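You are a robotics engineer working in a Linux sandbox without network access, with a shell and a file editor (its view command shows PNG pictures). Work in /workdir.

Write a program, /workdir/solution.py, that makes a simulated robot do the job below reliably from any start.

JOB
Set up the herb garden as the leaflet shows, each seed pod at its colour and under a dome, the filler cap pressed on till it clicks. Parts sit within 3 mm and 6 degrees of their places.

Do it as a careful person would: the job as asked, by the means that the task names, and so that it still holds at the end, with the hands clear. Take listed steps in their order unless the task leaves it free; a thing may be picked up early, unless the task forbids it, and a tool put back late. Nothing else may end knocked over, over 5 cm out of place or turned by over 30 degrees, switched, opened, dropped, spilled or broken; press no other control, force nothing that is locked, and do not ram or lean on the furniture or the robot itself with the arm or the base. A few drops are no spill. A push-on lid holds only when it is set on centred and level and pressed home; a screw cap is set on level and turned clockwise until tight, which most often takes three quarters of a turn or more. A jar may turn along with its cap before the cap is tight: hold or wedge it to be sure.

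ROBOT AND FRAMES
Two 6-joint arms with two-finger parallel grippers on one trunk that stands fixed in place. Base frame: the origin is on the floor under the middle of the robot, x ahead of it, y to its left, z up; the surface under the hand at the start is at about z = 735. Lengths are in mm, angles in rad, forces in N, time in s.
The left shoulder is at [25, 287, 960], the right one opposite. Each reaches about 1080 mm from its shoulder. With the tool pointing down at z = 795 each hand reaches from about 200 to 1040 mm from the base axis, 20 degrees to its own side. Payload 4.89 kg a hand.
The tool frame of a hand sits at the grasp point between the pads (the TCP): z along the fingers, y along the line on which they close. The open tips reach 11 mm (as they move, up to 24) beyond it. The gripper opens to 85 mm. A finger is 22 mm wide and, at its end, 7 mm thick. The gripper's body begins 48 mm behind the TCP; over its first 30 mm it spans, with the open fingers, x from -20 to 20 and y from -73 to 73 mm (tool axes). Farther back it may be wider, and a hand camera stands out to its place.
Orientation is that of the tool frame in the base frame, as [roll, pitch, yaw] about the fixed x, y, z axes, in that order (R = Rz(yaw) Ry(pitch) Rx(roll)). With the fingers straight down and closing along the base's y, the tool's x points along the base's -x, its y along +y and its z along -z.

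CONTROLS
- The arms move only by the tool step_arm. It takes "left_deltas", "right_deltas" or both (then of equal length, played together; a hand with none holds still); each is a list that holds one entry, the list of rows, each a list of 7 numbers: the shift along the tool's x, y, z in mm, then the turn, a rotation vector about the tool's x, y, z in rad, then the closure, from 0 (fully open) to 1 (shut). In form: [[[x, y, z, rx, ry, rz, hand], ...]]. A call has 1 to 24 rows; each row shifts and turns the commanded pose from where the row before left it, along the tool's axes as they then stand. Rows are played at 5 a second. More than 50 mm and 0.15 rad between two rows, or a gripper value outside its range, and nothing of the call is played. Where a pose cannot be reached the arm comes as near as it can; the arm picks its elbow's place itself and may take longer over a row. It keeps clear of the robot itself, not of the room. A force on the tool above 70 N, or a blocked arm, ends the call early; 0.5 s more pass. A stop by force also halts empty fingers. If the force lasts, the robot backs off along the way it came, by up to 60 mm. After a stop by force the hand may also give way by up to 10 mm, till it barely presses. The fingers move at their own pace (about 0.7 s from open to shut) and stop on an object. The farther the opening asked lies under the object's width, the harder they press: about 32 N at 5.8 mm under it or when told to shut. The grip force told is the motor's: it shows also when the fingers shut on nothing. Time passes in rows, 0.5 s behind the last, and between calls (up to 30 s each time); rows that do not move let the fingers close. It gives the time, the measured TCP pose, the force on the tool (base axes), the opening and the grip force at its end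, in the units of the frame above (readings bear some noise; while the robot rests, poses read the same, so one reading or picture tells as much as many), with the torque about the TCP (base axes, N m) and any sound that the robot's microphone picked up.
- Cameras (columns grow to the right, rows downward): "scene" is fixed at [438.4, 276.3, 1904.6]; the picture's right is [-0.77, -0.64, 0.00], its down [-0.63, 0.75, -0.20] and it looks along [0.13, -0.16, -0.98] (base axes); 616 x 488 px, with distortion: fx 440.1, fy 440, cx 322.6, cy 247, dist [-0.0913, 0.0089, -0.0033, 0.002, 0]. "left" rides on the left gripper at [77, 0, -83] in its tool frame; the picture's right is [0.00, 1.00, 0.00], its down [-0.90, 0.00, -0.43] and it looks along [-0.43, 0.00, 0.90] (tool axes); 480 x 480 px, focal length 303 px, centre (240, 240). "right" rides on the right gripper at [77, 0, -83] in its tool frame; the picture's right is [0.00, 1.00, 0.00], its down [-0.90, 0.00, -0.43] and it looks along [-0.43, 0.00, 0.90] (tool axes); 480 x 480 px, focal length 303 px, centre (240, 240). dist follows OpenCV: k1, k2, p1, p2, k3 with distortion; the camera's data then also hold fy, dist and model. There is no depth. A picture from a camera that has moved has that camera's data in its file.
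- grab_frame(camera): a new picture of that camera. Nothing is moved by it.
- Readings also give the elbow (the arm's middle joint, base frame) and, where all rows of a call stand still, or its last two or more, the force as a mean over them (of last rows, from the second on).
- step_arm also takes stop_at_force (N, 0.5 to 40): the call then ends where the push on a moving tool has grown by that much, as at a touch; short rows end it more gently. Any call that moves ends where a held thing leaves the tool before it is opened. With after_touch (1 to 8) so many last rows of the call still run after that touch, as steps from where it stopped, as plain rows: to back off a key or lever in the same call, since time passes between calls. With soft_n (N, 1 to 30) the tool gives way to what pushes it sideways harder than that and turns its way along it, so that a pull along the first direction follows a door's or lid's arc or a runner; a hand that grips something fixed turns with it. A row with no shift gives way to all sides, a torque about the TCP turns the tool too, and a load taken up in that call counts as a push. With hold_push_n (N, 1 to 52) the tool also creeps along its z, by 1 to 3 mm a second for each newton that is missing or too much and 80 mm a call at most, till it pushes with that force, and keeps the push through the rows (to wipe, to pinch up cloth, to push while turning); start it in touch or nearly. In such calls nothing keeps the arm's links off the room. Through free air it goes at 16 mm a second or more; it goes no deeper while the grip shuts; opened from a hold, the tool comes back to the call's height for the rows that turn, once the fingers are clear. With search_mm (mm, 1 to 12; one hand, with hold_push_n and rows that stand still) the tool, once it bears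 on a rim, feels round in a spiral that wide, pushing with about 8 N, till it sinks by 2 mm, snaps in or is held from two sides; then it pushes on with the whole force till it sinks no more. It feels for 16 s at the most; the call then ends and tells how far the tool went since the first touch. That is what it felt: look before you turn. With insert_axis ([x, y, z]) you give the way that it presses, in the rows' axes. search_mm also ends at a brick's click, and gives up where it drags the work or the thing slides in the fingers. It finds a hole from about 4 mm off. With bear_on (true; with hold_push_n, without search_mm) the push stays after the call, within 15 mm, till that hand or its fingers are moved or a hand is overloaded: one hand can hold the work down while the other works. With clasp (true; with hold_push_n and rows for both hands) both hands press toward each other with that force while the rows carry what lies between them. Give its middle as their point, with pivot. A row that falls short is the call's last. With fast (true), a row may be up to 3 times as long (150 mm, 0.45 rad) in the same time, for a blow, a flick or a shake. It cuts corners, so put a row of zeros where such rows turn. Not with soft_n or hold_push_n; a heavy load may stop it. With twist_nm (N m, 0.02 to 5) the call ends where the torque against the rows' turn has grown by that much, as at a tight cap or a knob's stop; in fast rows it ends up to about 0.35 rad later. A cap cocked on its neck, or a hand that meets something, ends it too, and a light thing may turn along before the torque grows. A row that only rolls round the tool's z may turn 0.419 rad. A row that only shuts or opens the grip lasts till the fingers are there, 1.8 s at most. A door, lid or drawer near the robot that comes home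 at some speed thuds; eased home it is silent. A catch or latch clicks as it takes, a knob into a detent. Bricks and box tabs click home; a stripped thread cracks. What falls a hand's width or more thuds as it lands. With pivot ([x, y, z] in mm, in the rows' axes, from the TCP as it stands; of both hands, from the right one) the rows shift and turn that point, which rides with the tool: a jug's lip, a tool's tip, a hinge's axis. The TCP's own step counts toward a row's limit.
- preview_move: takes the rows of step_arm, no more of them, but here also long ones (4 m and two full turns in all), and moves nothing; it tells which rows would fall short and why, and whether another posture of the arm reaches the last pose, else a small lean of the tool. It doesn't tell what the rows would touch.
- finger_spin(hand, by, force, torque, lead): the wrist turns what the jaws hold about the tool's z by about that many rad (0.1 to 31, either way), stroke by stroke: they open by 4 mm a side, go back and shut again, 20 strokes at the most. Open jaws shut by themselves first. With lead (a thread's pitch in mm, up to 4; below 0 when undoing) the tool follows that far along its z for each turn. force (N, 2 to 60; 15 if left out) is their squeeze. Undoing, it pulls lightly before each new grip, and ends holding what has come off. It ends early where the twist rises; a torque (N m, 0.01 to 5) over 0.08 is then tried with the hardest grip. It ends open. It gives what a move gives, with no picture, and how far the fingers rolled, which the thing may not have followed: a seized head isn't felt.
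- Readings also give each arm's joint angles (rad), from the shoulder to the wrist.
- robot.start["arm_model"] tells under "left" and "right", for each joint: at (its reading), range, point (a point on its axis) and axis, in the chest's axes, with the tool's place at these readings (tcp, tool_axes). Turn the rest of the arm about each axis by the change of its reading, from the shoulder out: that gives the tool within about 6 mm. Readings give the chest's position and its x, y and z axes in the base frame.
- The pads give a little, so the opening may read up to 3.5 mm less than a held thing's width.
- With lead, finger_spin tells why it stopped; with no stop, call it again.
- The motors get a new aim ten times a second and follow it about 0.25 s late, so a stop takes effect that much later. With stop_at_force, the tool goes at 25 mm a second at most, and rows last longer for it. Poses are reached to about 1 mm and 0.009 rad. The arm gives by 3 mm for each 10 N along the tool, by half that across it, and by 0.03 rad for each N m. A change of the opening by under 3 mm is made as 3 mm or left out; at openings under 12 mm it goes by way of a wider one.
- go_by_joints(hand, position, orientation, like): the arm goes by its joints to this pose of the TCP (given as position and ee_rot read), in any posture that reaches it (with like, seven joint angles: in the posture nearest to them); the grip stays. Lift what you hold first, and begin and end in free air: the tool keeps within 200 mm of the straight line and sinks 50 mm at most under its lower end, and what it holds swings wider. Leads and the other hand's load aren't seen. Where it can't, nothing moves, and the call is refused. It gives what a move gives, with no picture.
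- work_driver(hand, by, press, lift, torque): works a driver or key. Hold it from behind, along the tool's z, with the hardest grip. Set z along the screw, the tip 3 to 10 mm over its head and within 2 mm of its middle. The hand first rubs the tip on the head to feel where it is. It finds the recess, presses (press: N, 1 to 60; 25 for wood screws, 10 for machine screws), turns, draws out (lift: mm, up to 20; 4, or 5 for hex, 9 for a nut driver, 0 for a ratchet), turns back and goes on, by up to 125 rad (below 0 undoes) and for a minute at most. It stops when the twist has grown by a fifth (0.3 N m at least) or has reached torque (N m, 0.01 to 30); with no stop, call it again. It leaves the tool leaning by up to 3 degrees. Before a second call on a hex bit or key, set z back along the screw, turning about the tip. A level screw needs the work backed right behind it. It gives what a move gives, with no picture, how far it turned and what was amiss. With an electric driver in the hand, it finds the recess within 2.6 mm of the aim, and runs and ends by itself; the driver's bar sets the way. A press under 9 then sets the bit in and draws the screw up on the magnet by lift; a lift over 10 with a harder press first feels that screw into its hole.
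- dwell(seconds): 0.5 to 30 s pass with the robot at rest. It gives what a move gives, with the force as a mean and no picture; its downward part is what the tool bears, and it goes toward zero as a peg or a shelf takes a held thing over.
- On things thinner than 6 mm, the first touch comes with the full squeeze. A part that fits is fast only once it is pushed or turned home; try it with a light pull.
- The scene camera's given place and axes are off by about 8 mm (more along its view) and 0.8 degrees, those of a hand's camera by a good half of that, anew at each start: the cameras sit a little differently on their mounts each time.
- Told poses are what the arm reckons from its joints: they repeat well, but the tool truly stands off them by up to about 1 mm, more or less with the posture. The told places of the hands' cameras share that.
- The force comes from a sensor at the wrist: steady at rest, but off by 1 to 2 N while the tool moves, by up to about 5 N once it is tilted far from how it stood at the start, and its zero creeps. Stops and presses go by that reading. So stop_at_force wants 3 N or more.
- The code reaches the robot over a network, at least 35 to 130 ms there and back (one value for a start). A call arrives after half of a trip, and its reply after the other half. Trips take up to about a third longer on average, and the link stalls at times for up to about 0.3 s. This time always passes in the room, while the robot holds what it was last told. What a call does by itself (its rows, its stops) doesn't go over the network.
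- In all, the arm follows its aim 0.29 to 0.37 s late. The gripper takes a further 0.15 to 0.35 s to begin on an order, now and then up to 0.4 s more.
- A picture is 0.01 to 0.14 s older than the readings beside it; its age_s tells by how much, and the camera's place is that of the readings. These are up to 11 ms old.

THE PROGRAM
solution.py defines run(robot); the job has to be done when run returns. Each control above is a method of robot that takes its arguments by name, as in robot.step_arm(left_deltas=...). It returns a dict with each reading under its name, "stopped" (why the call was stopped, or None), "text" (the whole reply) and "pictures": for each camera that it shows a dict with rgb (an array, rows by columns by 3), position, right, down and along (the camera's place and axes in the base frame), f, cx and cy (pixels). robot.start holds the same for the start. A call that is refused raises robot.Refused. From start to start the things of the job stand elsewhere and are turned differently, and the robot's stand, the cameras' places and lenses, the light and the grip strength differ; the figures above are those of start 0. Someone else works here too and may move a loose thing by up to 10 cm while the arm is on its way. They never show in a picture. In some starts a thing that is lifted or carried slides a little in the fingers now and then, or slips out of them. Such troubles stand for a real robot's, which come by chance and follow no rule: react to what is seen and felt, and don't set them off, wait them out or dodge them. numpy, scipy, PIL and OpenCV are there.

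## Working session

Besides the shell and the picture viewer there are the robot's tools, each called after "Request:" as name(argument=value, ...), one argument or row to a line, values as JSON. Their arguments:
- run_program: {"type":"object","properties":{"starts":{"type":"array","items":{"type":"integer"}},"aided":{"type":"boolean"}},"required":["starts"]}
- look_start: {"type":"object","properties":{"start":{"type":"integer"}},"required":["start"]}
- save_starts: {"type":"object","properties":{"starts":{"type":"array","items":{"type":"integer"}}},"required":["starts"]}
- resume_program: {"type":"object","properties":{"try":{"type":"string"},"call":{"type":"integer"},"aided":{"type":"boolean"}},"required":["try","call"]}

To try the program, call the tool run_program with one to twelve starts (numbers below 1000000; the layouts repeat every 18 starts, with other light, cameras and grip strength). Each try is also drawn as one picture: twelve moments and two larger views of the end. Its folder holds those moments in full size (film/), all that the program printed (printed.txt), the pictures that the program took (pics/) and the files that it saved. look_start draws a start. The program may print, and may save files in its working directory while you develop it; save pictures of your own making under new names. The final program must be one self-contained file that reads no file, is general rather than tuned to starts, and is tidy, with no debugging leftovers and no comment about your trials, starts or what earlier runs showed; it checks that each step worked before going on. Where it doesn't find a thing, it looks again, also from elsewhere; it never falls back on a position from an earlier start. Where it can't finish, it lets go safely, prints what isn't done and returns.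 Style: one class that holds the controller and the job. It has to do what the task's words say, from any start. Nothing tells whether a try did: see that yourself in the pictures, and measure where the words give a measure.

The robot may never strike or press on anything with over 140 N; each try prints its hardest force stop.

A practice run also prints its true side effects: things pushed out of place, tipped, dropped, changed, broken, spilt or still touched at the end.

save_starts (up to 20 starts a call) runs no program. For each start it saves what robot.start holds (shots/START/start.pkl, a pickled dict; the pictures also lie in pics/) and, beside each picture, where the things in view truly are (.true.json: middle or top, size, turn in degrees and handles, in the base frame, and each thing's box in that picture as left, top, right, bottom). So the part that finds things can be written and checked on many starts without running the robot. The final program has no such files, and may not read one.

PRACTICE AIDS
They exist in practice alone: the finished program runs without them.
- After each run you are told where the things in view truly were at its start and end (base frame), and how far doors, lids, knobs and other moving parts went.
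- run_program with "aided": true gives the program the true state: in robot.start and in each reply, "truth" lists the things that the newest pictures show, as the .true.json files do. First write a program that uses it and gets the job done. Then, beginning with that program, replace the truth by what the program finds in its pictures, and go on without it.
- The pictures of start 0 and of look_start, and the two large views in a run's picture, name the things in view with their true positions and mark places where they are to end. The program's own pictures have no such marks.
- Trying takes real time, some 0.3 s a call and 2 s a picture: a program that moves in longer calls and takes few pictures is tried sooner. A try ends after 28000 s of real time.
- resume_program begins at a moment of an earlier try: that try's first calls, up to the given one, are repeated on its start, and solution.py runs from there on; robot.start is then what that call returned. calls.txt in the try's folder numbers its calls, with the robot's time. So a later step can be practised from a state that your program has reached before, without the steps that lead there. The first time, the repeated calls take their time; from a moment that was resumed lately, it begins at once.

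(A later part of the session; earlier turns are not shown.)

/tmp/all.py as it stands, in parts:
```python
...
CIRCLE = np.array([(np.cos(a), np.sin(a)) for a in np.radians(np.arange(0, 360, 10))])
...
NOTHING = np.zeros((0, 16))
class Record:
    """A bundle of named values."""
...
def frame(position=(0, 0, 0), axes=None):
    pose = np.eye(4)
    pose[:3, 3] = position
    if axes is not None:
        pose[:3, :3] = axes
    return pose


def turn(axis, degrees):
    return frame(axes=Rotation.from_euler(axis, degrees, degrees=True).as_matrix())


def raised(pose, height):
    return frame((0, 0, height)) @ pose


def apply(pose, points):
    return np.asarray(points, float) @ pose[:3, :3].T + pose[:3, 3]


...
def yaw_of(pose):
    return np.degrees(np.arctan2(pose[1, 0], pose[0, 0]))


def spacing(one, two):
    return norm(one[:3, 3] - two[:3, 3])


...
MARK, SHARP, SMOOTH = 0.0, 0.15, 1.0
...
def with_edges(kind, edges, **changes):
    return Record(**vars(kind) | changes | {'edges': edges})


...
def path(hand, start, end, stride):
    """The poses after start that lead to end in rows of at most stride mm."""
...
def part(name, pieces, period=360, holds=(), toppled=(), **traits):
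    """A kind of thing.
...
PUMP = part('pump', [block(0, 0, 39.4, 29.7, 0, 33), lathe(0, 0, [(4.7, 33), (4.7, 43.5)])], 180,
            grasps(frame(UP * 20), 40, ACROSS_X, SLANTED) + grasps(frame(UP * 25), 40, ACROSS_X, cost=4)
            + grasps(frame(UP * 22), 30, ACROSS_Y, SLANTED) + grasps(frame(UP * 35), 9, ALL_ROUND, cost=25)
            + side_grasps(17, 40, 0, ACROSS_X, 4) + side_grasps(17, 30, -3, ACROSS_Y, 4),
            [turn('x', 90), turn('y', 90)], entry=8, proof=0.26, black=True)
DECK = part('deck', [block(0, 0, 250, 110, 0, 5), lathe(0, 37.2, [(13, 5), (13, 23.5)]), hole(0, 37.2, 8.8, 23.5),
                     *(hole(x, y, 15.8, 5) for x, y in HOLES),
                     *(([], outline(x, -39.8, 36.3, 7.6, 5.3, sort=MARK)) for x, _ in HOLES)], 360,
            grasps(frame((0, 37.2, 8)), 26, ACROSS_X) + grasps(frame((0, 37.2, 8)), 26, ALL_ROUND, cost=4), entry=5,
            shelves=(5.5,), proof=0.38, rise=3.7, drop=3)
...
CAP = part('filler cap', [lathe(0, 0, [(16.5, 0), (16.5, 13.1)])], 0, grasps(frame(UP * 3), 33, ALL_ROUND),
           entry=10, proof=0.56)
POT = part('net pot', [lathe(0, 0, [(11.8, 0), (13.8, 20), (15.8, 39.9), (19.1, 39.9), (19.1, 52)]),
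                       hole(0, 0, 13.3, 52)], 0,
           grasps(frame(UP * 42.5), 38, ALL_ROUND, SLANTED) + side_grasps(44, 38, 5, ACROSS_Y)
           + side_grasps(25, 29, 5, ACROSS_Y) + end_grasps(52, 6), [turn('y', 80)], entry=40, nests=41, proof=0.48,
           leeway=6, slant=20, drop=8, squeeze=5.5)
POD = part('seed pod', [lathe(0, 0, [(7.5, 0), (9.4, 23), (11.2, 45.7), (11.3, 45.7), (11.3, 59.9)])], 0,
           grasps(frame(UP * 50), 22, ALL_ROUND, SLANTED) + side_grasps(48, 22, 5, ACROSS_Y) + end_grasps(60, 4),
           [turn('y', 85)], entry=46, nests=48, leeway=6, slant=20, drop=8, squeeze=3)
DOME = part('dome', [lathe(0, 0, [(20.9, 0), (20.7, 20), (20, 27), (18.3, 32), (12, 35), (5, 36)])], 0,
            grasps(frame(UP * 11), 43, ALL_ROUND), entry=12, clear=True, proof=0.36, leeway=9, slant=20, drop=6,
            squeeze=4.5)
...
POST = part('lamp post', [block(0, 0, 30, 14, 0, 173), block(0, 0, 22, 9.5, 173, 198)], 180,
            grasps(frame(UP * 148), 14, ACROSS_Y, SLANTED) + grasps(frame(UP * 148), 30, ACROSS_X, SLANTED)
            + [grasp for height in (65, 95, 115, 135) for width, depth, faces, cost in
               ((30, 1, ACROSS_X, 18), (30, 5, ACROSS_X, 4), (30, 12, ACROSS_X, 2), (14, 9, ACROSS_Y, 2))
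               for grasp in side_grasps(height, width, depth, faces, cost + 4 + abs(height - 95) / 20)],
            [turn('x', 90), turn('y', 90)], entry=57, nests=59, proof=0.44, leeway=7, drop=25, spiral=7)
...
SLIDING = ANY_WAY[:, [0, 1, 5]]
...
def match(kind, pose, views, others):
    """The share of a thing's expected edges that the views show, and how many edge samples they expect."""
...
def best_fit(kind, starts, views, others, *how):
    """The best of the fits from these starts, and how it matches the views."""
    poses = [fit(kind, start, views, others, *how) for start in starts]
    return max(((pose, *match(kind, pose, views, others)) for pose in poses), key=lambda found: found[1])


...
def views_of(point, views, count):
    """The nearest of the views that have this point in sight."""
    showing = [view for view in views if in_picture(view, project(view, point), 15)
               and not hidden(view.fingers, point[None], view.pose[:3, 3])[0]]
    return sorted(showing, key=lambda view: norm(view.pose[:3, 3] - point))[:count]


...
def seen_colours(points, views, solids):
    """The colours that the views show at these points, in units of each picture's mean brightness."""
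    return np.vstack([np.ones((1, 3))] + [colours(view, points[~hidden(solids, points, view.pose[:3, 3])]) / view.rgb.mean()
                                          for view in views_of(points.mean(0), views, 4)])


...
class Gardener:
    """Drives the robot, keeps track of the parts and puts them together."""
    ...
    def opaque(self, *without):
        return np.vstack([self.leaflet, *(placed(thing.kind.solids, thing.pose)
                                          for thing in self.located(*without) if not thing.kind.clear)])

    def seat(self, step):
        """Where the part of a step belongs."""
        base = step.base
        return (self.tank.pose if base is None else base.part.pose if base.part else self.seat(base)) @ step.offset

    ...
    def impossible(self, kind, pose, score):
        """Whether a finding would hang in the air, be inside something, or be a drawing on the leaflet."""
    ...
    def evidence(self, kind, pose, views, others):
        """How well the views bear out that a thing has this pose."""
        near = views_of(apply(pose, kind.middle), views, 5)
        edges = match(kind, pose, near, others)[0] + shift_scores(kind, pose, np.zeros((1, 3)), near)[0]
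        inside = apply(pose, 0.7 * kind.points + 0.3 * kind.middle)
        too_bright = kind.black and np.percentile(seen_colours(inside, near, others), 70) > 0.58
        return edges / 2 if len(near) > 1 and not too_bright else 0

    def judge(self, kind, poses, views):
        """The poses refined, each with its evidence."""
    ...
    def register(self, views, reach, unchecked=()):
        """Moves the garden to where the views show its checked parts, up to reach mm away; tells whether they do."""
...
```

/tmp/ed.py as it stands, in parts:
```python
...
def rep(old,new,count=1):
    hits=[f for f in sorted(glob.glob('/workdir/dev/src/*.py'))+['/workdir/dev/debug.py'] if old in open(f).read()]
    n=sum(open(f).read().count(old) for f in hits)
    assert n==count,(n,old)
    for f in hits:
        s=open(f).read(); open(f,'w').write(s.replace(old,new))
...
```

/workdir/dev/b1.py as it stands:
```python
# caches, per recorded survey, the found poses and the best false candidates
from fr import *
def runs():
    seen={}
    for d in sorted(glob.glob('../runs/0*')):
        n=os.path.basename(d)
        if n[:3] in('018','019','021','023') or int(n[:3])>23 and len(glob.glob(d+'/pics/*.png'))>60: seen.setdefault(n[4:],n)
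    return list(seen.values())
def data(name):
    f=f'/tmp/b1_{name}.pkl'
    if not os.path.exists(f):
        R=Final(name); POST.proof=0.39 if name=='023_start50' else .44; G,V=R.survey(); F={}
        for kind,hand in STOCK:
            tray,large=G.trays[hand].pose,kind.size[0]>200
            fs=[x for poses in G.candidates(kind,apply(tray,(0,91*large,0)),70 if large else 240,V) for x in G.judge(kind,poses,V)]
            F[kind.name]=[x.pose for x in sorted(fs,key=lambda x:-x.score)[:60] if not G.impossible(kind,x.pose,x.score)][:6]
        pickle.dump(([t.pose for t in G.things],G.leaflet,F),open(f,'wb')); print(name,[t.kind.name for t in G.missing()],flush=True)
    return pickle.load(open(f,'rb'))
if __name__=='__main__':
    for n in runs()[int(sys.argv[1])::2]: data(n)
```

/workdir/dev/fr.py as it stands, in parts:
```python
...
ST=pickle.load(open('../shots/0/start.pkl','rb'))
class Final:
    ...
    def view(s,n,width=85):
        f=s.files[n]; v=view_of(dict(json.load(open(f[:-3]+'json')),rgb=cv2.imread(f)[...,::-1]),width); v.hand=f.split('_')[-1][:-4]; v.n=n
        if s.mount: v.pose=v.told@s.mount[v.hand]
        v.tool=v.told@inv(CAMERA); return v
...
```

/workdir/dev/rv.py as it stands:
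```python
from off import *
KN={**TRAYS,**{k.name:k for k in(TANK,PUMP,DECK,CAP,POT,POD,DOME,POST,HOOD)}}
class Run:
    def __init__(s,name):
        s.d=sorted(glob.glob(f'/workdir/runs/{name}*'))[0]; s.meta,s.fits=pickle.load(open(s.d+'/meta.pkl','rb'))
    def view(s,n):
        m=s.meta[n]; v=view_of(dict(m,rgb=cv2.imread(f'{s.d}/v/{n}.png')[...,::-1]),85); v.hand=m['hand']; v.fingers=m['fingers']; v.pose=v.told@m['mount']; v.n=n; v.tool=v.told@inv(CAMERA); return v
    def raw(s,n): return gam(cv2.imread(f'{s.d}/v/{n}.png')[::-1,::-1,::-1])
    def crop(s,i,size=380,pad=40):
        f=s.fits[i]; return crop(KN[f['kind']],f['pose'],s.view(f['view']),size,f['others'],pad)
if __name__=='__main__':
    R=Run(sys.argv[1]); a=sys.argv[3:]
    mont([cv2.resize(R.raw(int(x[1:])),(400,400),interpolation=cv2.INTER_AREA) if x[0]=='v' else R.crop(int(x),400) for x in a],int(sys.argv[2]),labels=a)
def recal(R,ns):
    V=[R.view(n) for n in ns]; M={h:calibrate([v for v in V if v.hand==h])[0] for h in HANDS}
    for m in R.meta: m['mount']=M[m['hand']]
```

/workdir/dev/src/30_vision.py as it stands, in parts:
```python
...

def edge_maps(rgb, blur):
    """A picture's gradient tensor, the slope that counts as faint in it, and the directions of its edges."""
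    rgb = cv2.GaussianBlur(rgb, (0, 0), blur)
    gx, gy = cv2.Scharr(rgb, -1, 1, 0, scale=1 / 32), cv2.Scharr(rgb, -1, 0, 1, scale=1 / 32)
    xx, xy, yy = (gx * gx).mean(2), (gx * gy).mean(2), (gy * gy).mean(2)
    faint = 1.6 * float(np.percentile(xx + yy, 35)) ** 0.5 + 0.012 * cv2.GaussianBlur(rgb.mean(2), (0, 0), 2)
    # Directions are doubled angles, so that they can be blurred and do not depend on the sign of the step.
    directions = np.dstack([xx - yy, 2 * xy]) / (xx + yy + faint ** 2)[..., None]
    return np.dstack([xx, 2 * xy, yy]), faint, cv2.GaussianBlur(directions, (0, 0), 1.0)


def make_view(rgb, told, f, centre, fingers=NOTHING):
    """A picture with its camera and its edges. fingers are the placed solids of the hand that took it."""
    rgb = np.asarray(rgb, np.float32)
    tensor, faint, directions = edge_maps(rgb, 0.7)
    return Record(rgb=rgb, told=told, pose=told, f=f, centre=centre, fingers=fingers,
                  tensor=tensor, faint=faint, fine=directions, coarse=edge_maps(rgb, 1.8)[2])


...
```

View /tmp/m.png

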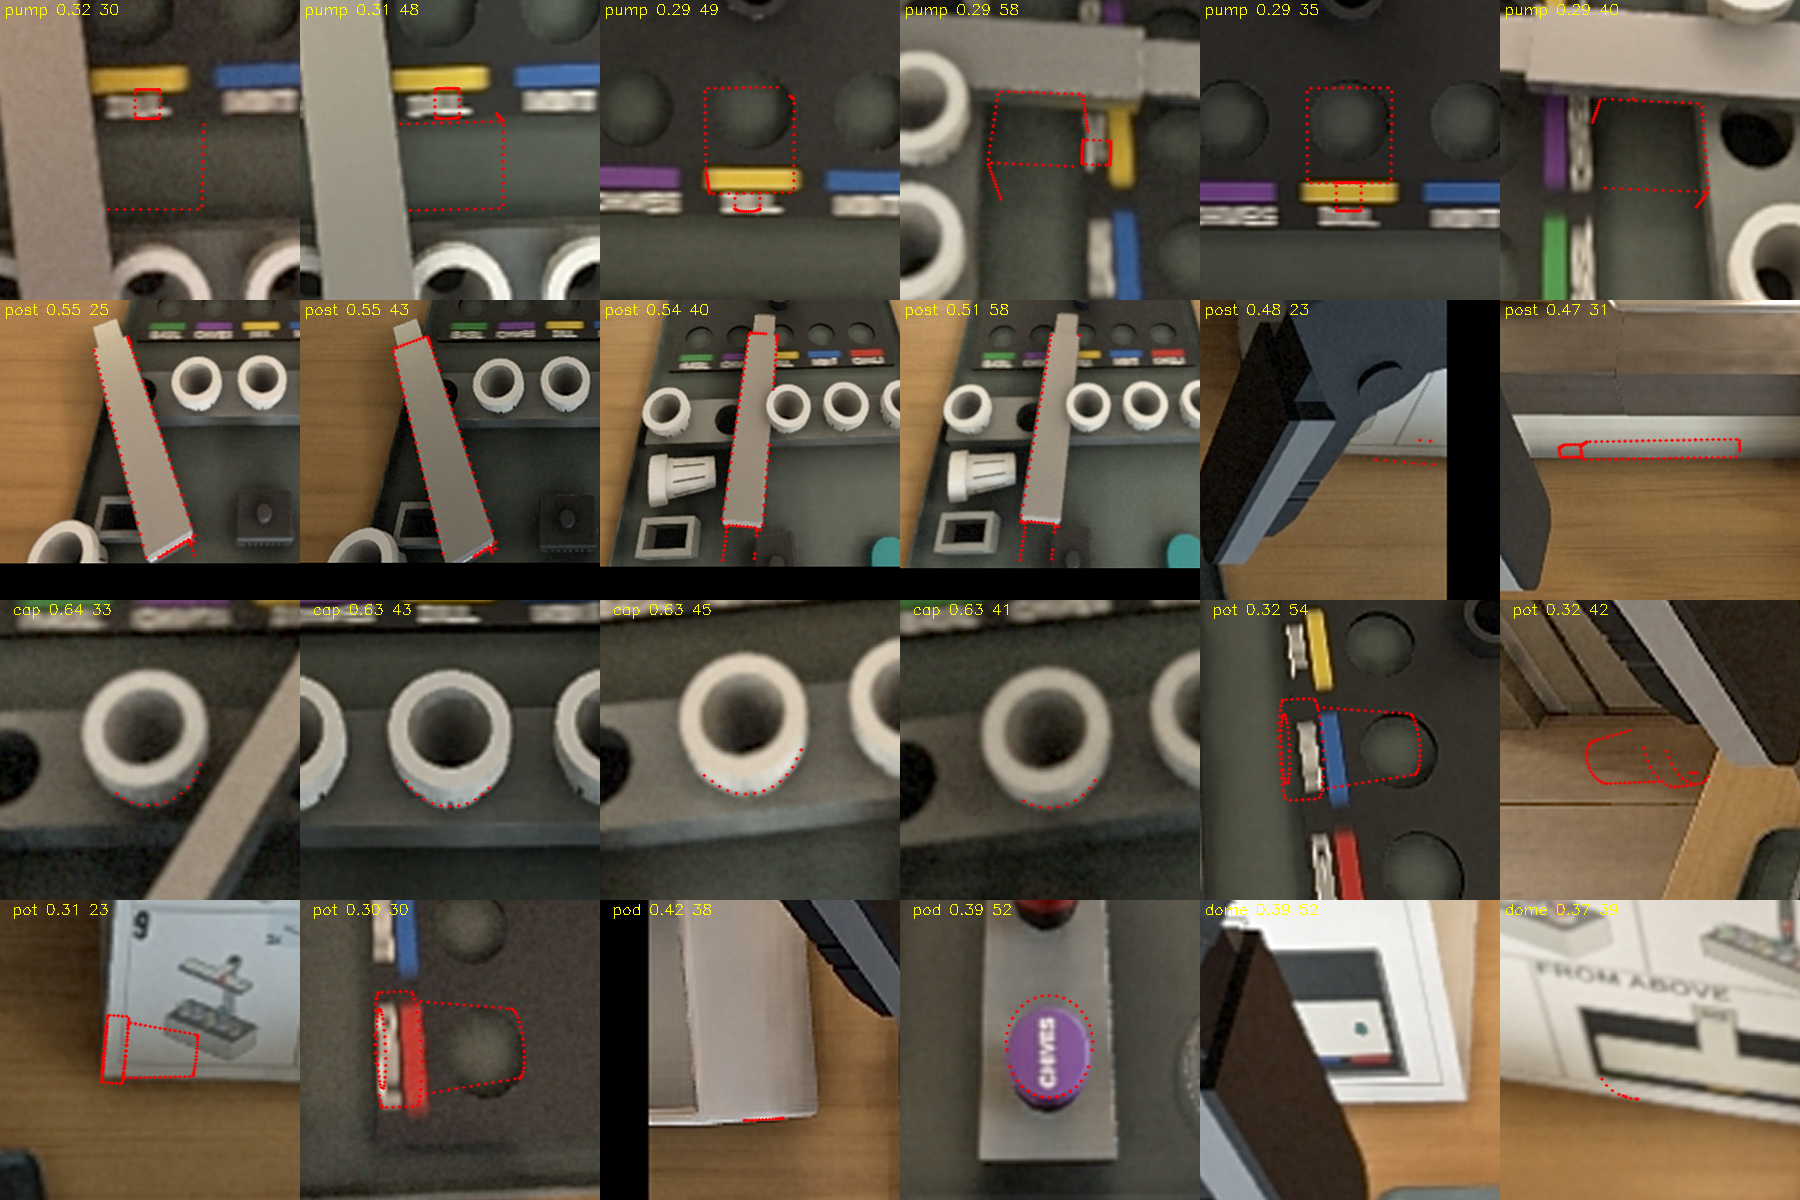

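```bash
cd /workdir/dev && cat ed.py && cat > /tmp/e.py <<'EOF'
import sys; sys.path.insert(0,'/workdir/dev')
from ed import *
rep('''def edge_maps(rgb, blur):''','''def without_grain(rgb):
    grain = np.median(np.abs(rgb - cv2.GaussianBlur(rgb, (0, 0), 1.5)))
    clean = cv2.fastNlMeansDenoising((64 * rgb).astype(np.uint16), h=[140 * float(grain) + 1], templateWindowSize=5,
                                     searchWindowSize=9, normType=cv2.NORM_L1)
    return clean.astype(np.float32) / 64


def edge_maps(rgb, blur):''')
rep('''    tensor, faint, directions = edge_maps(rgb, 0.7)
''','''    clean = without_grain(rgb)
    tensor, faint, directions = edge_maps(clean, 0.7)
''')
rep('coarse=edge_maps(rgb, 1.8)[2]','coarse=edge_maps(clean, 1.8)[2]')
EOF
python /tmp/e.py; python fr.py 021_start46 | grep -E "post|pump"; cat > b4.py <<'EOF'
from b1 import *
rows=[]
def stat(G,k,p,V):
    near=views_of(apply(p,k.middle),V,5); o=G.opaque()
    c=seen_colours(apply(p,0.7*k.points+0.3*k.middle),near,o)
    return G.evidence(k,p,V,o),match(k,p,near,o)[1],match(k,p,near,o)[1]/(1+match(k,p,near,NOTHING)[1]),len(near),*np.percentile(c,(70,85,93))
for n in runs():
    P,leaf,F=data(n); R=Final(n); V=[R.view(i) for i in range(14)]; G=Gardener(Record(start=ST)); G.leaflet=leaf
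    for t,p in zip(G.things,P): t.pose=p
    for t in G.things[3:]:
        if t.pose is not None:
            p,t.pose=t.pose,None; rows.append((t.kind.name,1,n,*stat(G,t.kind,p,V))); t.pose=p
    for k in (PUMP,POST,CAP,POD,DOME,DECK):
        for x in G.judge(k,F[k.name][:3],V):
            if not G.impossible(k,x.pose,x.score) and x.score>0.85*k.proof: rows.append((k.name,0,n,*stat(G,k,x.pose,V)))
pickle.dump(rows,open('/tmp/b4.pkl','wb'))
for k in dict.fromkeys(r[0] for r in rows):
    T=np.array([r[3:] for r in rows if r[0]==k and r[1]]); print(k,'true min',T.min(0),'med',np.median(T,0),'max',T.max(0)[4:])
    for r in sorted([r for r in rows if r[0]==k and not r[1]],key=lambda r:-r[3])[:14 if k in('pump','lamp post') else 4]: print('     false',r[2],np.array(r[3:]))
EOF
python b4.py
```

```text
import glob
def rep(old,new,count=1):
    hits=[f for f in sorted(glob.glob('/workdir/dev/src/*.py'))+['/workdir/dev/debug.py'] if old in open(f).read()]
    n=sum(open(f).read().count(old) for f in hits)
    assert n==count,(n,old)
    for f in hits:
        s=open(f).read(); open(f,'w').write(s.replace(old,new))
def block(start,end,new):
    hits=[f for f in sorted(glob.glob('/workdir/dev/src/*.py')) if start in open(f).read()]
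    assert len(hits)==1,(hits,start)
    s=open(hits[0]).read(); assert s.count(start)==1,start
    a=s.index(start); b=s.index(end,a+1) if end else len(s)
    open(hits[0],'w').write(s[:a]+new+s[b:])
   not found lamp post [('(218.6,390.2,769.3 y171.6 t93.1)', np.float64(0.44)), ('(218.3,415.0,769.0 y174.3 t92.1)', np.float64(0.43))]
   found pump (254.8,324.7,739.5 y101.2 t0.0) 0.4
pump true min [  0.33 606.     0.83   4.     0.24   0.29   0.32] med [  0.43 693.     0.98   5.     0.33   0.38   0.43] max [0.45 0.56 0.64]
     false 021_start48 [  0.32 360.     0.64   5.     0.56   1.01   1.38]
     false 018_start30 [  0.31 331.     0.64   5.     0.53   1.14   1.48]
     false 021_start48 [  0.3  548.     0.9    5.     0.47   0.59   0.69]
     false 023_start58 [  0.3  460.     0.81   5.     0.46   0.58   1.1 ]
     false 023_start49 [  0.29 549.     1.     5.     0.49   0.74   2.23]
     false 021_start35 [  0.29 550.     1.     5.     0.41   0.54   1.41]
     false 021_start35 [  0.29 601.     1.     5.     0.43   0.56   0.66]
     false 021_start40 [  0.28 214.     0.36   5.     0.3    0.38   0.47]
     false 021_start48 [  0.28 593.     1.     5.     0.44   0.57   0.68]
     false 018_start30 [  0.28 599.     1.     5.     0.46   0.54   0.63]
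     false 019_start31 [  0.28 579.     1.     5.     0.43   0.58   1.13]
     false 018_start30 [  0.28 473.     0.86   5.     0.37   0.48   1.55]
     false 023_start53 [  0.28 496.     0.83   5.     0.4    0.58   0.69]
     false 019_start36 [  0.28 624.     1.     5.     0.39   0.49   0.64]
deck true min [   0.48 2389.      0.89    5.      0.27    0.36    0.54] med [   0.6  2697.5     1.      5.      0.38    0.46    0.62] max [0.44 0.55 0.72]
     false 023_start53 [   0.44 2590.      0.97    5.      0.39    0.45    0.54]
     false 021_start35 [   0.42 2633.      0.97    5.      0.36    0.43    0.52]
     false 021_start35 [   0.42 2633.      0.97    5.      0.36    0.43    0.52]
     false 023_start53 [   0.42 2618.      0.98    5.      0.35    0.41    0.53]
filler cap true min [  0.69 217.     0.86   4.     1.08   1.19   1.23] med [  0.79 282.     1.     5.     1.36   1.45   1.51] max [1.65 1.79 1.95]
     false 018_start30 [ 0.72 61.    0.21  5.    1.    1.    1.  ]
     false 019_start33 [ 0.66 54.    0.2   5.    1.    1.    1.  ]
     false 021_start41 [ 0.65 39.    0.16  5.    1.    1.    1.  ]
     false 021_start45 [ 0.64 28.    0.1   5.    1.    1.    1.  ]
net pot true min [  0.61 321.     0.59   4.     1.4    2.04   2.23] med [  0.82 462.     0.82   5.     2.3    2.65   2.84] max [2.93 3.3  3.75]
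seed pod true min [  0.52 342.     0.74   5.     0.39   0.69   1.08] med [  0.63 408.     0.76   5.     1.04   1.42   1.74] max [2.03 2.35 2.62]
     false 019_start38 [  0.42 101.     0.2    5.     1.     1.     1.  ]
     false 018_start23 [  0.41 386.     0.72   5.     0.96   1.25   1.48]
     false 023_start52 [  0.4  365.     0.67   5.     1.35   1.64   1.98]
     false 018_start26 [  0.4  140.     0.24   5.     1.89   2.31   2.45]
dome true min [  0.41 216.     0.97   4.     0.85   0.92   0.97] med [  0.58 292.     1.     5.     1.03   1.12   1.2 ] max [1.34 1.53 1.94]
     false 023_start52 [ 0.39 14.    0.06  5.    1.    1.    1.  ]
     false 018_start39 [ 0.37 10.    0.06  3.    1.    1.    1.  ]
     false 018_start39 [ 0.34 19.    0.08  5.    1.    1.    1.  ]
     false 021_start41 [  0.34 244.     0.81   5.     2.12   2.36   2.51]
lamp post true min [  0.48 362.     0.78   4.     0.71   0.84   0.88] med [  0.6  608.     0.99   5.     1.02   1.23   1.29] max [1.77 1.96 2.45]
     false 018_start25 [  0.56 587.     0.96   5.     1.     1.     1.  ]
     false 021_start43 [  0.56 568.     0.96   5.     1.     1.     1.  ]
     false 021_start40 [  0.55 528.     0.86   5.     1.     1.     1.  ]
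     false 023_start58 [  0.53 419.     0.67   5.     1.     1.     1.  ]
     false 018_start23 [  0.52 254.     1.     5.     1.98   2.31   2.53]
     false 018_start23 [  0.52 253.     1.     5.     1.98   2.3    2.53]
     false 019_start31 [  0.49 248.     1.     2.     0.6    0.82   0.99]
     false 019_start31 [  0.49 205.     1.     2.     1.41   1.61   1.7 ]
     false 023_start53 [  0.47 432.     1.     5.     1.58   1.9    2.24]
     false 019_start31 [  0.45 255.     1.     2.     1.43   1.61   1.72]
     false 021_start43 [  0.43 525.     0.96   5.     0.71   0.83   0.91]
     false 021_start43 [  0.43 474.     0.94   5.     0.74   1.33   1.77]
     false 023_start54 [  0.42 565.     0.97   5.     0.64   1.61   2.05]
     false 023_start56 [  0.42 587.     1.     5.     1.43   1.68   1.87]
lamp hood true min [   0.74 1365.      0.99    5.      1.89    2.05    2.15] med [   0.77 1463.      1.      5.      2.09    2.32    2.49] max [2.35 2.68 2.98]
```

```bash
cd /workdir/dev && cat > b5.py <<'EOF'
# rescoring of the recorded close fits
from rv import *
import collections
S=collections.defaultdict(list)
for d in sorted(glob.glob('../runs/0*')):
    n=os.path.basename(d)
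    if n[:3] not in('018','019','021') or int(n.split('start')[1]) not in (41,33,30,36,23,26,45,46,32,43,35,48,27): continue
    R=Run(n); C={}
    for i,f in enumerate(R.fits):
        k=KN[f['kind']]
        if k in(POT,POD) or f['count']<30 or f['tag']=='cap': continue
        ns=range(f['view']-f.get('nv',1)+1,f['view']+1)
        C={j:C.get(j) or R.view(j) for j in ns}
        s=match(k.seated if f['tag']=='sits' else k,f['pose'],list(C.values()),f['others'])[0]
        S[(f['kind'],f['tag']+str(min(f.get('nv',1),3)))].append((round(float(s),2),round(float(f['score']),2),n[9:],i))
for k in sorted(S): a=np.array([x[:2] for x in S[k]]); print(k,KN[k[0]].proof,'med',np.median(a,0),sorted(S[k])[:4])
EOF
python b5.py
```

```text
('deck', 'confirm1') 0.38 med [0.72 0.64] [(0.09, 0.1, '36', 5), (0.65, 0.57, '41', 5), (0.66, 0.59, '33', 9), (0.7, 0.64, '45', 7)]
('deck', 'held1') 0.38 med [0.75 0.7 ] [(0.66, 0.59, '26', 10), (0.67, 0.58, '33', 10), (0.67, 0.6, '45', 8), (0.68, 0.58, '36', 7)]
('deck', 'sits1') 0.38 med [0.71 0.67] [(0.39, 0.37, '26', 12), (0.54, 0.51, '46', 9), (0.64, 0.62, '27', 9), (0.68, 0.67, '35', 14)]
('deck', 'sits3') 0.38 med [0.74 0.72] [(0.33, 0.31, '43', 167), (0.47, 0.44, '26', 14), (0.47, 0.46, '26', 118), (0.47, 0.46, '46', 115)]
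('dome', 'confirm1') 0.36 med [0.65 0.62] [(0.1, 0.12, '41', 86), (0.5, 0.45, '43', 95), (0.51, 0.5, '35', 96), (0.52, 0.5, '35', 111)]
('dome', 'held1') 0.36 med [0.44 0.42] [(0.22, 0.2, '32', 102), (0.25, 0.25, '35', 109), (0.26, 0.25, '30', 108), (0.26, 0.25, '32', 117)]
('dome', 'sits1') 0.36 med [0.63 0.62] [(0.52, 0.52, '35', 110), (0.54, 0.53, '48', 115), (0.54, 0.54, '32', 115), (0.56, 0.54, '23', 114)]
('dome', 'sits3') 0.36 med [0.59 0.58] [(0.41, 0.4, '36', 132), (0.44, 0.42, '41', 127), (0.46, 0.43, '36', 134), (0.46, 0.45, '41', 125)]
('filler cap', 'confirm1') 0.56 med [0.81 0.79] [(0.71, 0.71, '33', 16), (0.76, 0.75, '36', 14), (0.77, 0.75, '41', 11), (0.78, 0.77, '26', 15)]
('filler cap', 'held1') 0.56 med [0.58 0.56] [(0.47, 0.47, '35', 20), (0.48, 0.44, '23', 15), (0.48, 0.47, '36', 16), (0.5, 0.49, '46', 14)]
('filler cap', 'sits1') 0.56 med [0.83 0.82] [(0.77, 0.76, '27', 16), (0.78, 0.76, '46', 17), (0.81, 0.8, '23', 18), (0.82, 0.8, '41', 15)]
('filler cap', 'sits3') 0.56 med [0.8  0.79] [(0.52, 0.51, '26', 23), (0.53, 0.52, '46', 20), (0.61, 0.59, '26', 51), (0.61, 0.61, '46', 47)]
('lamp hood', 'confirm1') 0.5 med [0.8  0.79] [(0.12, 0.12, '27', 200), (0.73, 0.73, '41', 156), (0.79, 0.78, '23', 158), (0.79, 0.78, '26', 156)]
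('lamp hood', 'held1') 0.5 med [0.78 0.76] [(0.55, 0.52, '36', 159), (0.61, 0.6, '23', 160), (0.65, 0.63, '23', 161), (0.69, 0.68, '41', 159)]
('lamp hood', 'sits1') 0.5 med [0.61 0.61] [(0.39, 0.38, '46', 164), (0.53, 0.52, '23', 162), (0.55, 0.54, '32', 168), (0.57, 0.56, '41', 160)]
('lamp hood', 'sits3') 0.5 med [0.64 0.63] [(0.52, 0.52, '46', 184), (0.62, 0.61, '30', 181), (0.62, 0.61, '33', 184), (0.62, 0.62, '27', 225)]
('lamp post', 'confirm1') 0.44 med [0.7  0.69] [(0.55, 0.53, '46', 132), (0.57, 0.55, '26', 135), (0.57, 0.56, '35', 134), (0.58, 0.57, '26', 131)]
('lamp post', 'held1') 0.44 med [0.63 0.63] [(0.41, 0.41, '26', 220), (0.41, 0.42, '26', 221), (0.42, 0.53, '35', 137), (0.42, 0.54, '35', 141)]
('lamp post', 'sits1') 0.44 med [0.6  0.59] [(0.35, 0.33, '26', 222), (0.55, 0.54, '27', 180), (0.56, 0.55, '46', 140), (0.57, 0.55, '45', 140)]
('lamp post', 'sits3') 0.44 med [0.66 0.63] [(0.33, 0.33, '26', 283), (0.34, 0.35, '26', 363), (0.35, 0.35, '26', 264), (0.35, 0.35, '26', 344)]
('pump', 'confirm1') 0.26 med [0.45 0.4 ] [(0.13, 0.13, '35', 0), (0.29, 0.26, '41', 0), (0.38, 0.35, '45', 2), (0.38, 0.36, '27', 0)]
('pump', 'held1') 0.26 med [0.32 0.29] [(0.16, 0.17, '23', 4), (0.19, 0.19, '23', 3), (0.21, 0.2, '23', 2), (0.21, 0.21, '27', 2)]
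('pump', 'sits1') 0.26 med [0.5  0.46] [(0.38, 0.38, '43', 3), (0.39, 0.36, '33', 4), (0.44, 0.39, '41', 3), (0.48, 0.42, '30', 3)]
('pump', 'sits3') 0.26 med [0.45 0.43] [(0.33, 0.31, '41', 4), (0.36, 0.35, '26', 4), (0.39, 0.37, '36', 4), (0.39, 0.38, '32', 9)]
```

```bash
cd /workdir/dev && cat > b6.py <<'EOF'
from b1 import *
from rv import Run
def variants():
    e=PUMP.edges; o=e.copy(); o[:,9]=SMOOTH
    return {'all':PUMP,'above':with_edges(PUMP,e[e[:,2]>9]),'outline':with_edges(PUMP,o[(o[:,2]>9)&(np.hypot(o[:,0],o[:,1])>6)]),'box':with_edges(PUMP,e[(e[:,2]>9)&(np.hypot(o[:,0],o[:,1])>6)]),
     'top':with_edges(PUMP,o[(o[:,2]>20)&(np.hypot(o[:,0],o[:,1])>6)])}
def test(tag,seat,V,others):
    out=tag
    for name,k in variants().items():
        r=[]
        for s in (seat,raised(seat,-7),seat@turn('z',90),seat@frame((6,0,0))):
            p,sc,c=best_fit(k,[s,*(frame((*w,0))@s for w in 2.2*CIRCLE[::9])],V,others,SLIDING/5,(2,2,1.5)); r.append((sc,c,spacing(p,s),yaw_of(inv(s)@p)))
        out+=f' | {name} {r[0][0]:.2f}/{r[0][1]} d{r[0][2]:.1f} y{r[0][3]:.0f} ('+' '.join(f'{x[0]:.2f}' for x in r[1:])+')'
    print(out)
n='023_start50'; P,leaf,F=data(n); R=Final(n); G=Gardener(Record(start=ST)); G.leaflet=leaf
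for t,p in zip(G.things,P): t.pose=p
st=G.steps[0]; st.part=G.things[3]; st.part.pose=G.seat(st)
for ns in ((62,63,64),(65,66,67,68,69)):
    V=[R.view(i) for i in ns]; G.register(V,18); test('50',G.seat(st),V,G.opaque(st.part))
for n in ('021_start41','019_start33','018_start30','019_start36','018_start23','021_start35','021_start48','021_start45'):
    R=Run(n)
    for f in [f for f in R.fits if f['kind']=='pump' and f['tag']=='sits'][:2]:
        test(n[9:]+f' x{f["nv"]}',f['before'],[R.view(j) for j in range(f['view']-f['nv']+1,f['view']+1)],f['others'])
EOF
python b6.py
```

```text
50 | all 0.27/380 d0.6 y-0 (0.23 0.23 0.26) | above 0.29/355 d1.1 y-0 (0.23 0.21 0.28) | outline 0.30/134 d2.5 y-0 (0.33 0.10 0.24) | box 0.27/184 d2.2 y-0 (0.33 0.13 0.26) | top 0.33/118 d2.5 y-0 (0.34 0.09 0.24)
50 | all 0.31/613 d0.4 y-0 (0.23 0.22 0.29) | above 0.32/533 d0.5 y-0 (0.23 0.22 0.32) | outline 0.31/201 d0.4 y-0 (0.30 0.18 0.23) | box 0.30/269 d0.7 y0 (0.30 0.19 0.24) | top 0.35/171 d1.0 y-0 (0.32 0.19 0.26)
41 x1 | all 0.44/126 d0.2 y1 (0.17 0.23 0.24) | above 0.45/124 d0.2 y1 (0.18 0.24 0.24) | outline 0.52/52 d0.7 y0 (0.23 0.17 0.25) | box 0.54/65 d0.6 y0 (0.21 0.15 0.32) | top 0.54/44 d0.7 y0 (0.25 0.20 0.21)
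41 x3 | all 0.33/336 d0.9 y0 (0.32 0.22 0.24) | above 0.34/328 d1.0 y-0 (0.32 0.20 0.23) | outline 0.47/101 d2.1 y-0 (0.47 0.24 0.37) | box 0.40/154 d2.2 y-0 (0.41 0.23 0.35) | top 0.57/81 d2.1 y-0 (0.51 0.29 0.42)
33 x1 | all 0.38/124 d0.4 y0 (0.40 0.33 0.20) | above 0.40/120 d0.4 y0 (0.41 0.33 0.20) | outline 0.48/52 d0.8 y0 (0.43 0.10 0.29) | box 0.48/54 d3.1 y0 (0.41 0.25 0.27) | top 0.55/45 d0.8 y0 (0.50 0.10 0.32)
33 x3 | all 0.44/372 d1.0 y1 (0.26 0.28 0.39) | above 0.44/344 d1.1 y0 (0.27 0.32 0.41) | outline 0.41/133 d0.6 y-0 (0.34 0.25 0.25) | box 0.43/170 d0.5 y0 (0.35 0.21 0.31) | top 0.47/113 d0.4 y0 (0.36 0.29 0.23)
30 x1 | all 0.48/130 d1.0 y-0 (0.23 0.25 0.18) | above 0.50/124 d1.0 y-0 (0.23 0.22 0.19) | outline 0.55/53 d0.1 y0 (0.32 0.12 0.26) | box 0.55/66 d0.6 y0 (0.33 0.17 0.30) | top 0.57/45 d0.2 y-0 (0.34 0.14 0.29)
30 x3 | all 0.46/384 d0.5 y0 (0.36 0.31 0.31) | above 0.46/333 d0.6 y-0 (0.36 0.27 0.31) | outline 0.52/129 d1.7 y-0 (0.46 0.21 0.37) | box 0.51/163 d1.5 y-0 (0.44 0.18 0.40) | top 0.58/105 d1.8 y-0 (0.48 0.20 0.41)
36 x1 | all 0.49/129 d1.4 y-0 (0.19 0.27 0.18) | above 0.51/125 d1.0 y-0 (0.20 0.27 0.18) | outline 0.68/53 d0.5 y-0 (0.35 0.14 0.27) | box 0.59/66 d0.5 y-0 (0.30 0.19 0.26) | top 0.70/45 d0.5 y-0 (0.38 0.19 0.27)
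36 x3 | all 0.40/309 d0.4 y0 (0.32 0.25 0.35) | above 0.43/270 d0.4 y0 (0.32 0.21 0.35) | outline 0.57/108 d1.2 y0 (0.55 0.21 0.54) | box 0.57/120 d1.2 y0 (0.55 0.22 0.44) | top 0.61/96 d1.3 y0 (0.59 0.21 0.54)
23 x1 | all 0.51/127 d0.4 y-0 (0.19 0.28 0.20) | above 0.52/125 d0.4 y-0 (0.19 0.23 0.20) | outline 0.57/53 d0.4 y-0 (0.31 0.13 0.27) | box 0.52/66 d0.3 y-0 (0.25 0.11 0.28) | top 0.60/45 d0.4 y-0 (0.34 0.15 0.26)
23 x3 | all 0.44/329 d0.8 y0 (0.33 0.28 0.32) | above 0.45/304 d0.7 y-0 (0.33 0.24 0.33) | outline 0.54/96 d1.4 y-0 (0.45 0.24 0.43) | box 0.49/148 d1.3 y-0 (0.40 0.20 0.46) | top 0.59/79 d1.6 y-0 (0.49 0.27 0.47)
35 x1 | all 0.63/128 d0.3 y0 (0.45 0.34 0.20) | above 0.65/124 d0.3 y0 (0.46 0.31 0.22) | outline 0.69/53 d0.1 y0 (0.35 0.20 0.28) | box 0.70/66 d0.1 y0 (0.54 0.21 0.36) | top 0.73/45 d0.1 y0 (0.38 0.23 0.28)
35 x3 | all 0.53/396 d0.3 y0 (0.33 0.32 0.52) | above 0.54/344 d0.3 y0 (0.33 0.28 0.53) | outline 0.62/137 d0.4 y0 (0.49 0.25 0.49) | box 0.59/172 d0.4 y0 (0.41 0.23 0.52) | top 0.67/113 d0.5 y0 (0.52 0.28 0.49)
48 x1 | all 0.56/128 d0.6 y0 (0.52 0.32 0.19) | above 0.57/124 d0.6 y0 (0.54 0.29 0.19) | outline 0.63/53 d0.9 y0 (0.62 0.20 0.29) | box 0.56/66 d0.6 y0 (0.66 0.18 0.28) | top 0.66/45 d1.1 y1 (0.66 0.23 0.29)
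48 x3 | all 0.49/394 d0.4 y0 (0.36 0.35 0.49) | above 0.52/342 d0.3 y0 (0.35 0.32 0.51) | outline 0.51/137 d0.5 y0 (0.49 0.29 0.44) | box 0.50/172 d0.5 y0 (0.44 0.24 0.49) | top 0.57/113 d0.5 y0 (0.51 0.29 0.49)
45 x1 | all 0.50/125 d0.6 y0 (0.43 0.24 0.17) | above 0.51/123 d0.6 y0 (0.44 0.25 0.17) | outline 0.56/53 d1.6 y-0 (0.45 0.13 0.25) | box 0.49/66 d0.6 y0 (0.52 0.19 0.24) | top 0.59/45 d1.6 y0 (0.51 0.15 0.25)
45 x3 | all 0.48/325 d0.9 y-0 (0.31 0.21 0.47) | above 0.49/295 d1.1 y0 (0.31 0.24 0.48) | outline 0.56/119 d0.8 y0 (0.43 0.29 0.30) | box 0.51/143 d0.6 y0 (0.40 0.29 0.44) | top 0.62/103 d0.2 y0 (0.47 0.32 0.28)
```

```bash
cd /workdir/dev && sed -n 78,200p src/50_see.py
```

```text
        near = views_of(apply(pose, kind.middle), views, 5)
        edges = match(kind, pose, near, others)[0] + shift_scores(kind, pose, np.zeros((1, 3)), near)[0]
        inside = apply(pose, 0.7 * kind.points + 0.3 * kind.middle)
        too_bright = kind.black and np.percentile(seen_colours(inside, near, others), 70) > 0.58
        return edges / 2 if len(near) > 1 and not too_bright else 0

    def judge(self, kind, poses, views):
        """The poses refined, each with its evidence."""
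        others = self.opaque()
        for pose in poses:
            near, upright = views_of(apply(pose, kind.middle), views, 5), tilt_of(pose) < 0.01
            pose = fit(kind, pose, near, others, UPRIGHT if upright else ANY_WAY)
            above = pose[2, 3] - self.floor_under(pose[:3, 3])
            if upright and kind.grasps and -10 < above < 5:
                pose = fit(kind, raised(pose, -above), near, others, SLIDING, (2, 1.5))
            yield Record(pose=pose, score=self.evidence(kind, pose, views, others))

    def candidates(self, kind, centre, radius, views):
        """Batches of likely poses for things of a kind: standing, lying, at their seats, on top of other things."""
        low, high = np.array(centre[:2]) - radius, np.array(centre[:2]) + radius
        floor, count = self.table + TRAY_FLOOR / 2, 3 if kind.size[0] > 200 else 20
        yield search(kind, [frame()], low, high, floor, views, count)
        if kind is POST:
            near = views_of(np.array([*centre[:2], floor]), views, 7)
            yield [pose for point, along in straight_lines(near, self.table, self.located(), self.opaque(), 10)
                   for pose in poses_along(kind, point, along, views_of(point, views, 5))]
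        elif kind.lying:
            yield search(kind, kind.lying, low, high, floor, views, count)
        if kind.grasps and self.tank.pose is not None:
            seats = [self.seat(step) for step in self.steps if step.kind is kind and not step.part]
            yield [perched(kind, seat, views) for seat in seats if norm(seat[:2, 3] - centre[:2]) < radius]
            for thing in self.located():
                for level in thing.kind.shelves if tilt_of(thing.pose) < 5 else ():
                    outline_points = apply(thing.pose, thing.kind.points)[:, :2]
                    first, last = np.maximum(low, outline_points.min(0)), np.minimum(high, outline_points.max(0))
                    for rests in ([frame()], kind.lying) if (first < last).all() else ():
                        yield search(kind, rests, first, last, thing.pose[2, 3] + level, views, 4) if rests else []

    def adopt(self, kind, findings, least, views):
        """Takes the best findings with at least this score for the missing things of a kind."""
        for found in sorted(findings, key=lambda found: -found.score):
            if found.score > least and self.missing(kind) and not self.impossible(kind, **vars(found)):
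                thing = self.missing(kind)[0]
                thing.pose = found.pose
                if found.score > kind.proof + 0.1:
                    thing.last_seen = middle_of(thing)
                log('   found', kind.name, ps(found.pose), round(found.score, 2))  #D
                if kind is POD:
                    thing.hue = unit(tint(apply(found.pose, POD_TOP), views, self.opaque()))

    def find(self, kind, centre, radius, views):
        """Looks in the views for the missing things of a kind."""
        findings = []
        for poses in self.candidates(kind, centre, radius, views) if self.missing(kind) else ():
            findings += self.judge(kind, poses, views)
            self.adopt(kind, findings, kind.proof + 0.05, views)
            if not self.missing(kind):
                break
        self.adopt(kind, findings, kind.proof, views)
        if self.missing(kind): log('   not found', kind.name, [(ps(f.pose), round(f.score, 2)) for f in sorted(findings, key=lambda f: -f.score) if not self.impossible(kind, f.pose, f.score)][:2])  #D

    def review(self, thing, views):
        """Follows a thing that has been nudged a little, and gives up a part that the views do not bear out."""
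        kind, others, near = thing.kind, self.opaque(thing), np.arange(-12, 12.1, 0.8)
        turned = [nudged(thing.pose, np.r_[0, 0, 0, angle * UP], middle_of(thing)) for angle in np.radians(range(-3, 4))]
        pose = fit(kind, likeliest(kind, turned, grid(near, near, [0]), views), views, others, SLIDING, (2, 1.5))
        before, now = (self.evidence(kind, guess, views, others) for guess in (thing.pose, pose))
        log('   review', kind.name, round(before, 2), round(now, 2), (pose - thing.pose)[:2, 3].round(1))  #D
        if now > max(before + 0.08, kind.proof):
            thing.pose = pose
        elif kind.grasps and 0 != before < 0.6 * kind.proof:
            self.lose(thing)

    def look_for(self, thing, attempt):
        """Looks for a thing where it was last seen, and then all over the table, from other sides at each attempt."""
        angles = np.array(ALL_SIDES) + (20 * (attempt % 3 - 1), 0)
        places = [(thing.last_seen, 130), *((np.array([620, y, self.table]), 280) for y in (0, 350, -350))]
        for centre, radius in [places[0], *sorted(places[1:], key=lambda place: norm(place[0] - thing.last_seen))]:
            target = np.array([*centre[:2], self.table + 30])
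            views = self.look_at('left' if centre[1] > 0 else 'right', target, angles, 230 + 0.7 * radius)
            for other in self.located(*self.garden()):
                if norm(middle_of(other)[:2] - centre[:2]) < radius + 100 * other.kind.large:
                    self.review(other, views)
            for kind in dict.fromkeys(other.kind for other in self.missing()):
                self.find(kind, centre, radius, views)
            if thing.pose is not None:
                return
        raise Mishap(f'the {thing.kind.name} is nowhere to be seen')

    def survey(self):
        """Pictures both trays and the tank, calibrates the cameras on them, and finds what they show."""
        views, centres, points = [], {}, []
        for hand in HANDS:
            self.move(hand, raised(self.aim[hand], self.table + 415 - self.aim[hand][2, 3]))
        for hand, side in HANDS.items():
            self.take_turn(hand)
            own = []
            for x in (740, 420):
                self.travel(hand, tool_down((x, 250 * side, self.table + 415)))
                own.append(self.snap(hand))
            centres[hand] = darkest_patch(own, (330, 320 * side - 230), (950, 320 * side + 230), self.table)
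            own += self.look_at(hand, centres[hand] + 15 * UP, ALL_SIDES, 370)
            self.mount[hand], seen = calibrate(own)
            for view in own:
                view.pose = view.told @ self.mount[hand]
            views += own
            points.append(seen)
        self.take_stock(views, centres, np.vstack(points))

    def take_stock(self, views, centres, points):
        """Finds the leaflet, the trays, the tank and the parts in the survey's views."""
        above = points[:, 2] - self.table
        self.leaflet = upright_board(points[(above > 85) & (above < 330) & (norm(points[:, :2], axis=1) < 1350)], self.table)
        for hand, tray in self.trays.items():
            tray.last_seen = centres[hand]
            self.find(tray.kind, centres[hand], 70, views)
        self.tank.last_seen = sum(centres.values()) / 2
        self.find(TANK, self.tank.last_seen, 150, views)
        for kind, hand in STOCK:
            tray, large = self.trays[hand].pose, kind.size[0] > 200
            centre = centres[hand] if tray is None else apply(tray, (0, 91 * large, 0))
            for thing in self.missing(kind):
                thing.last_seen = centre
```

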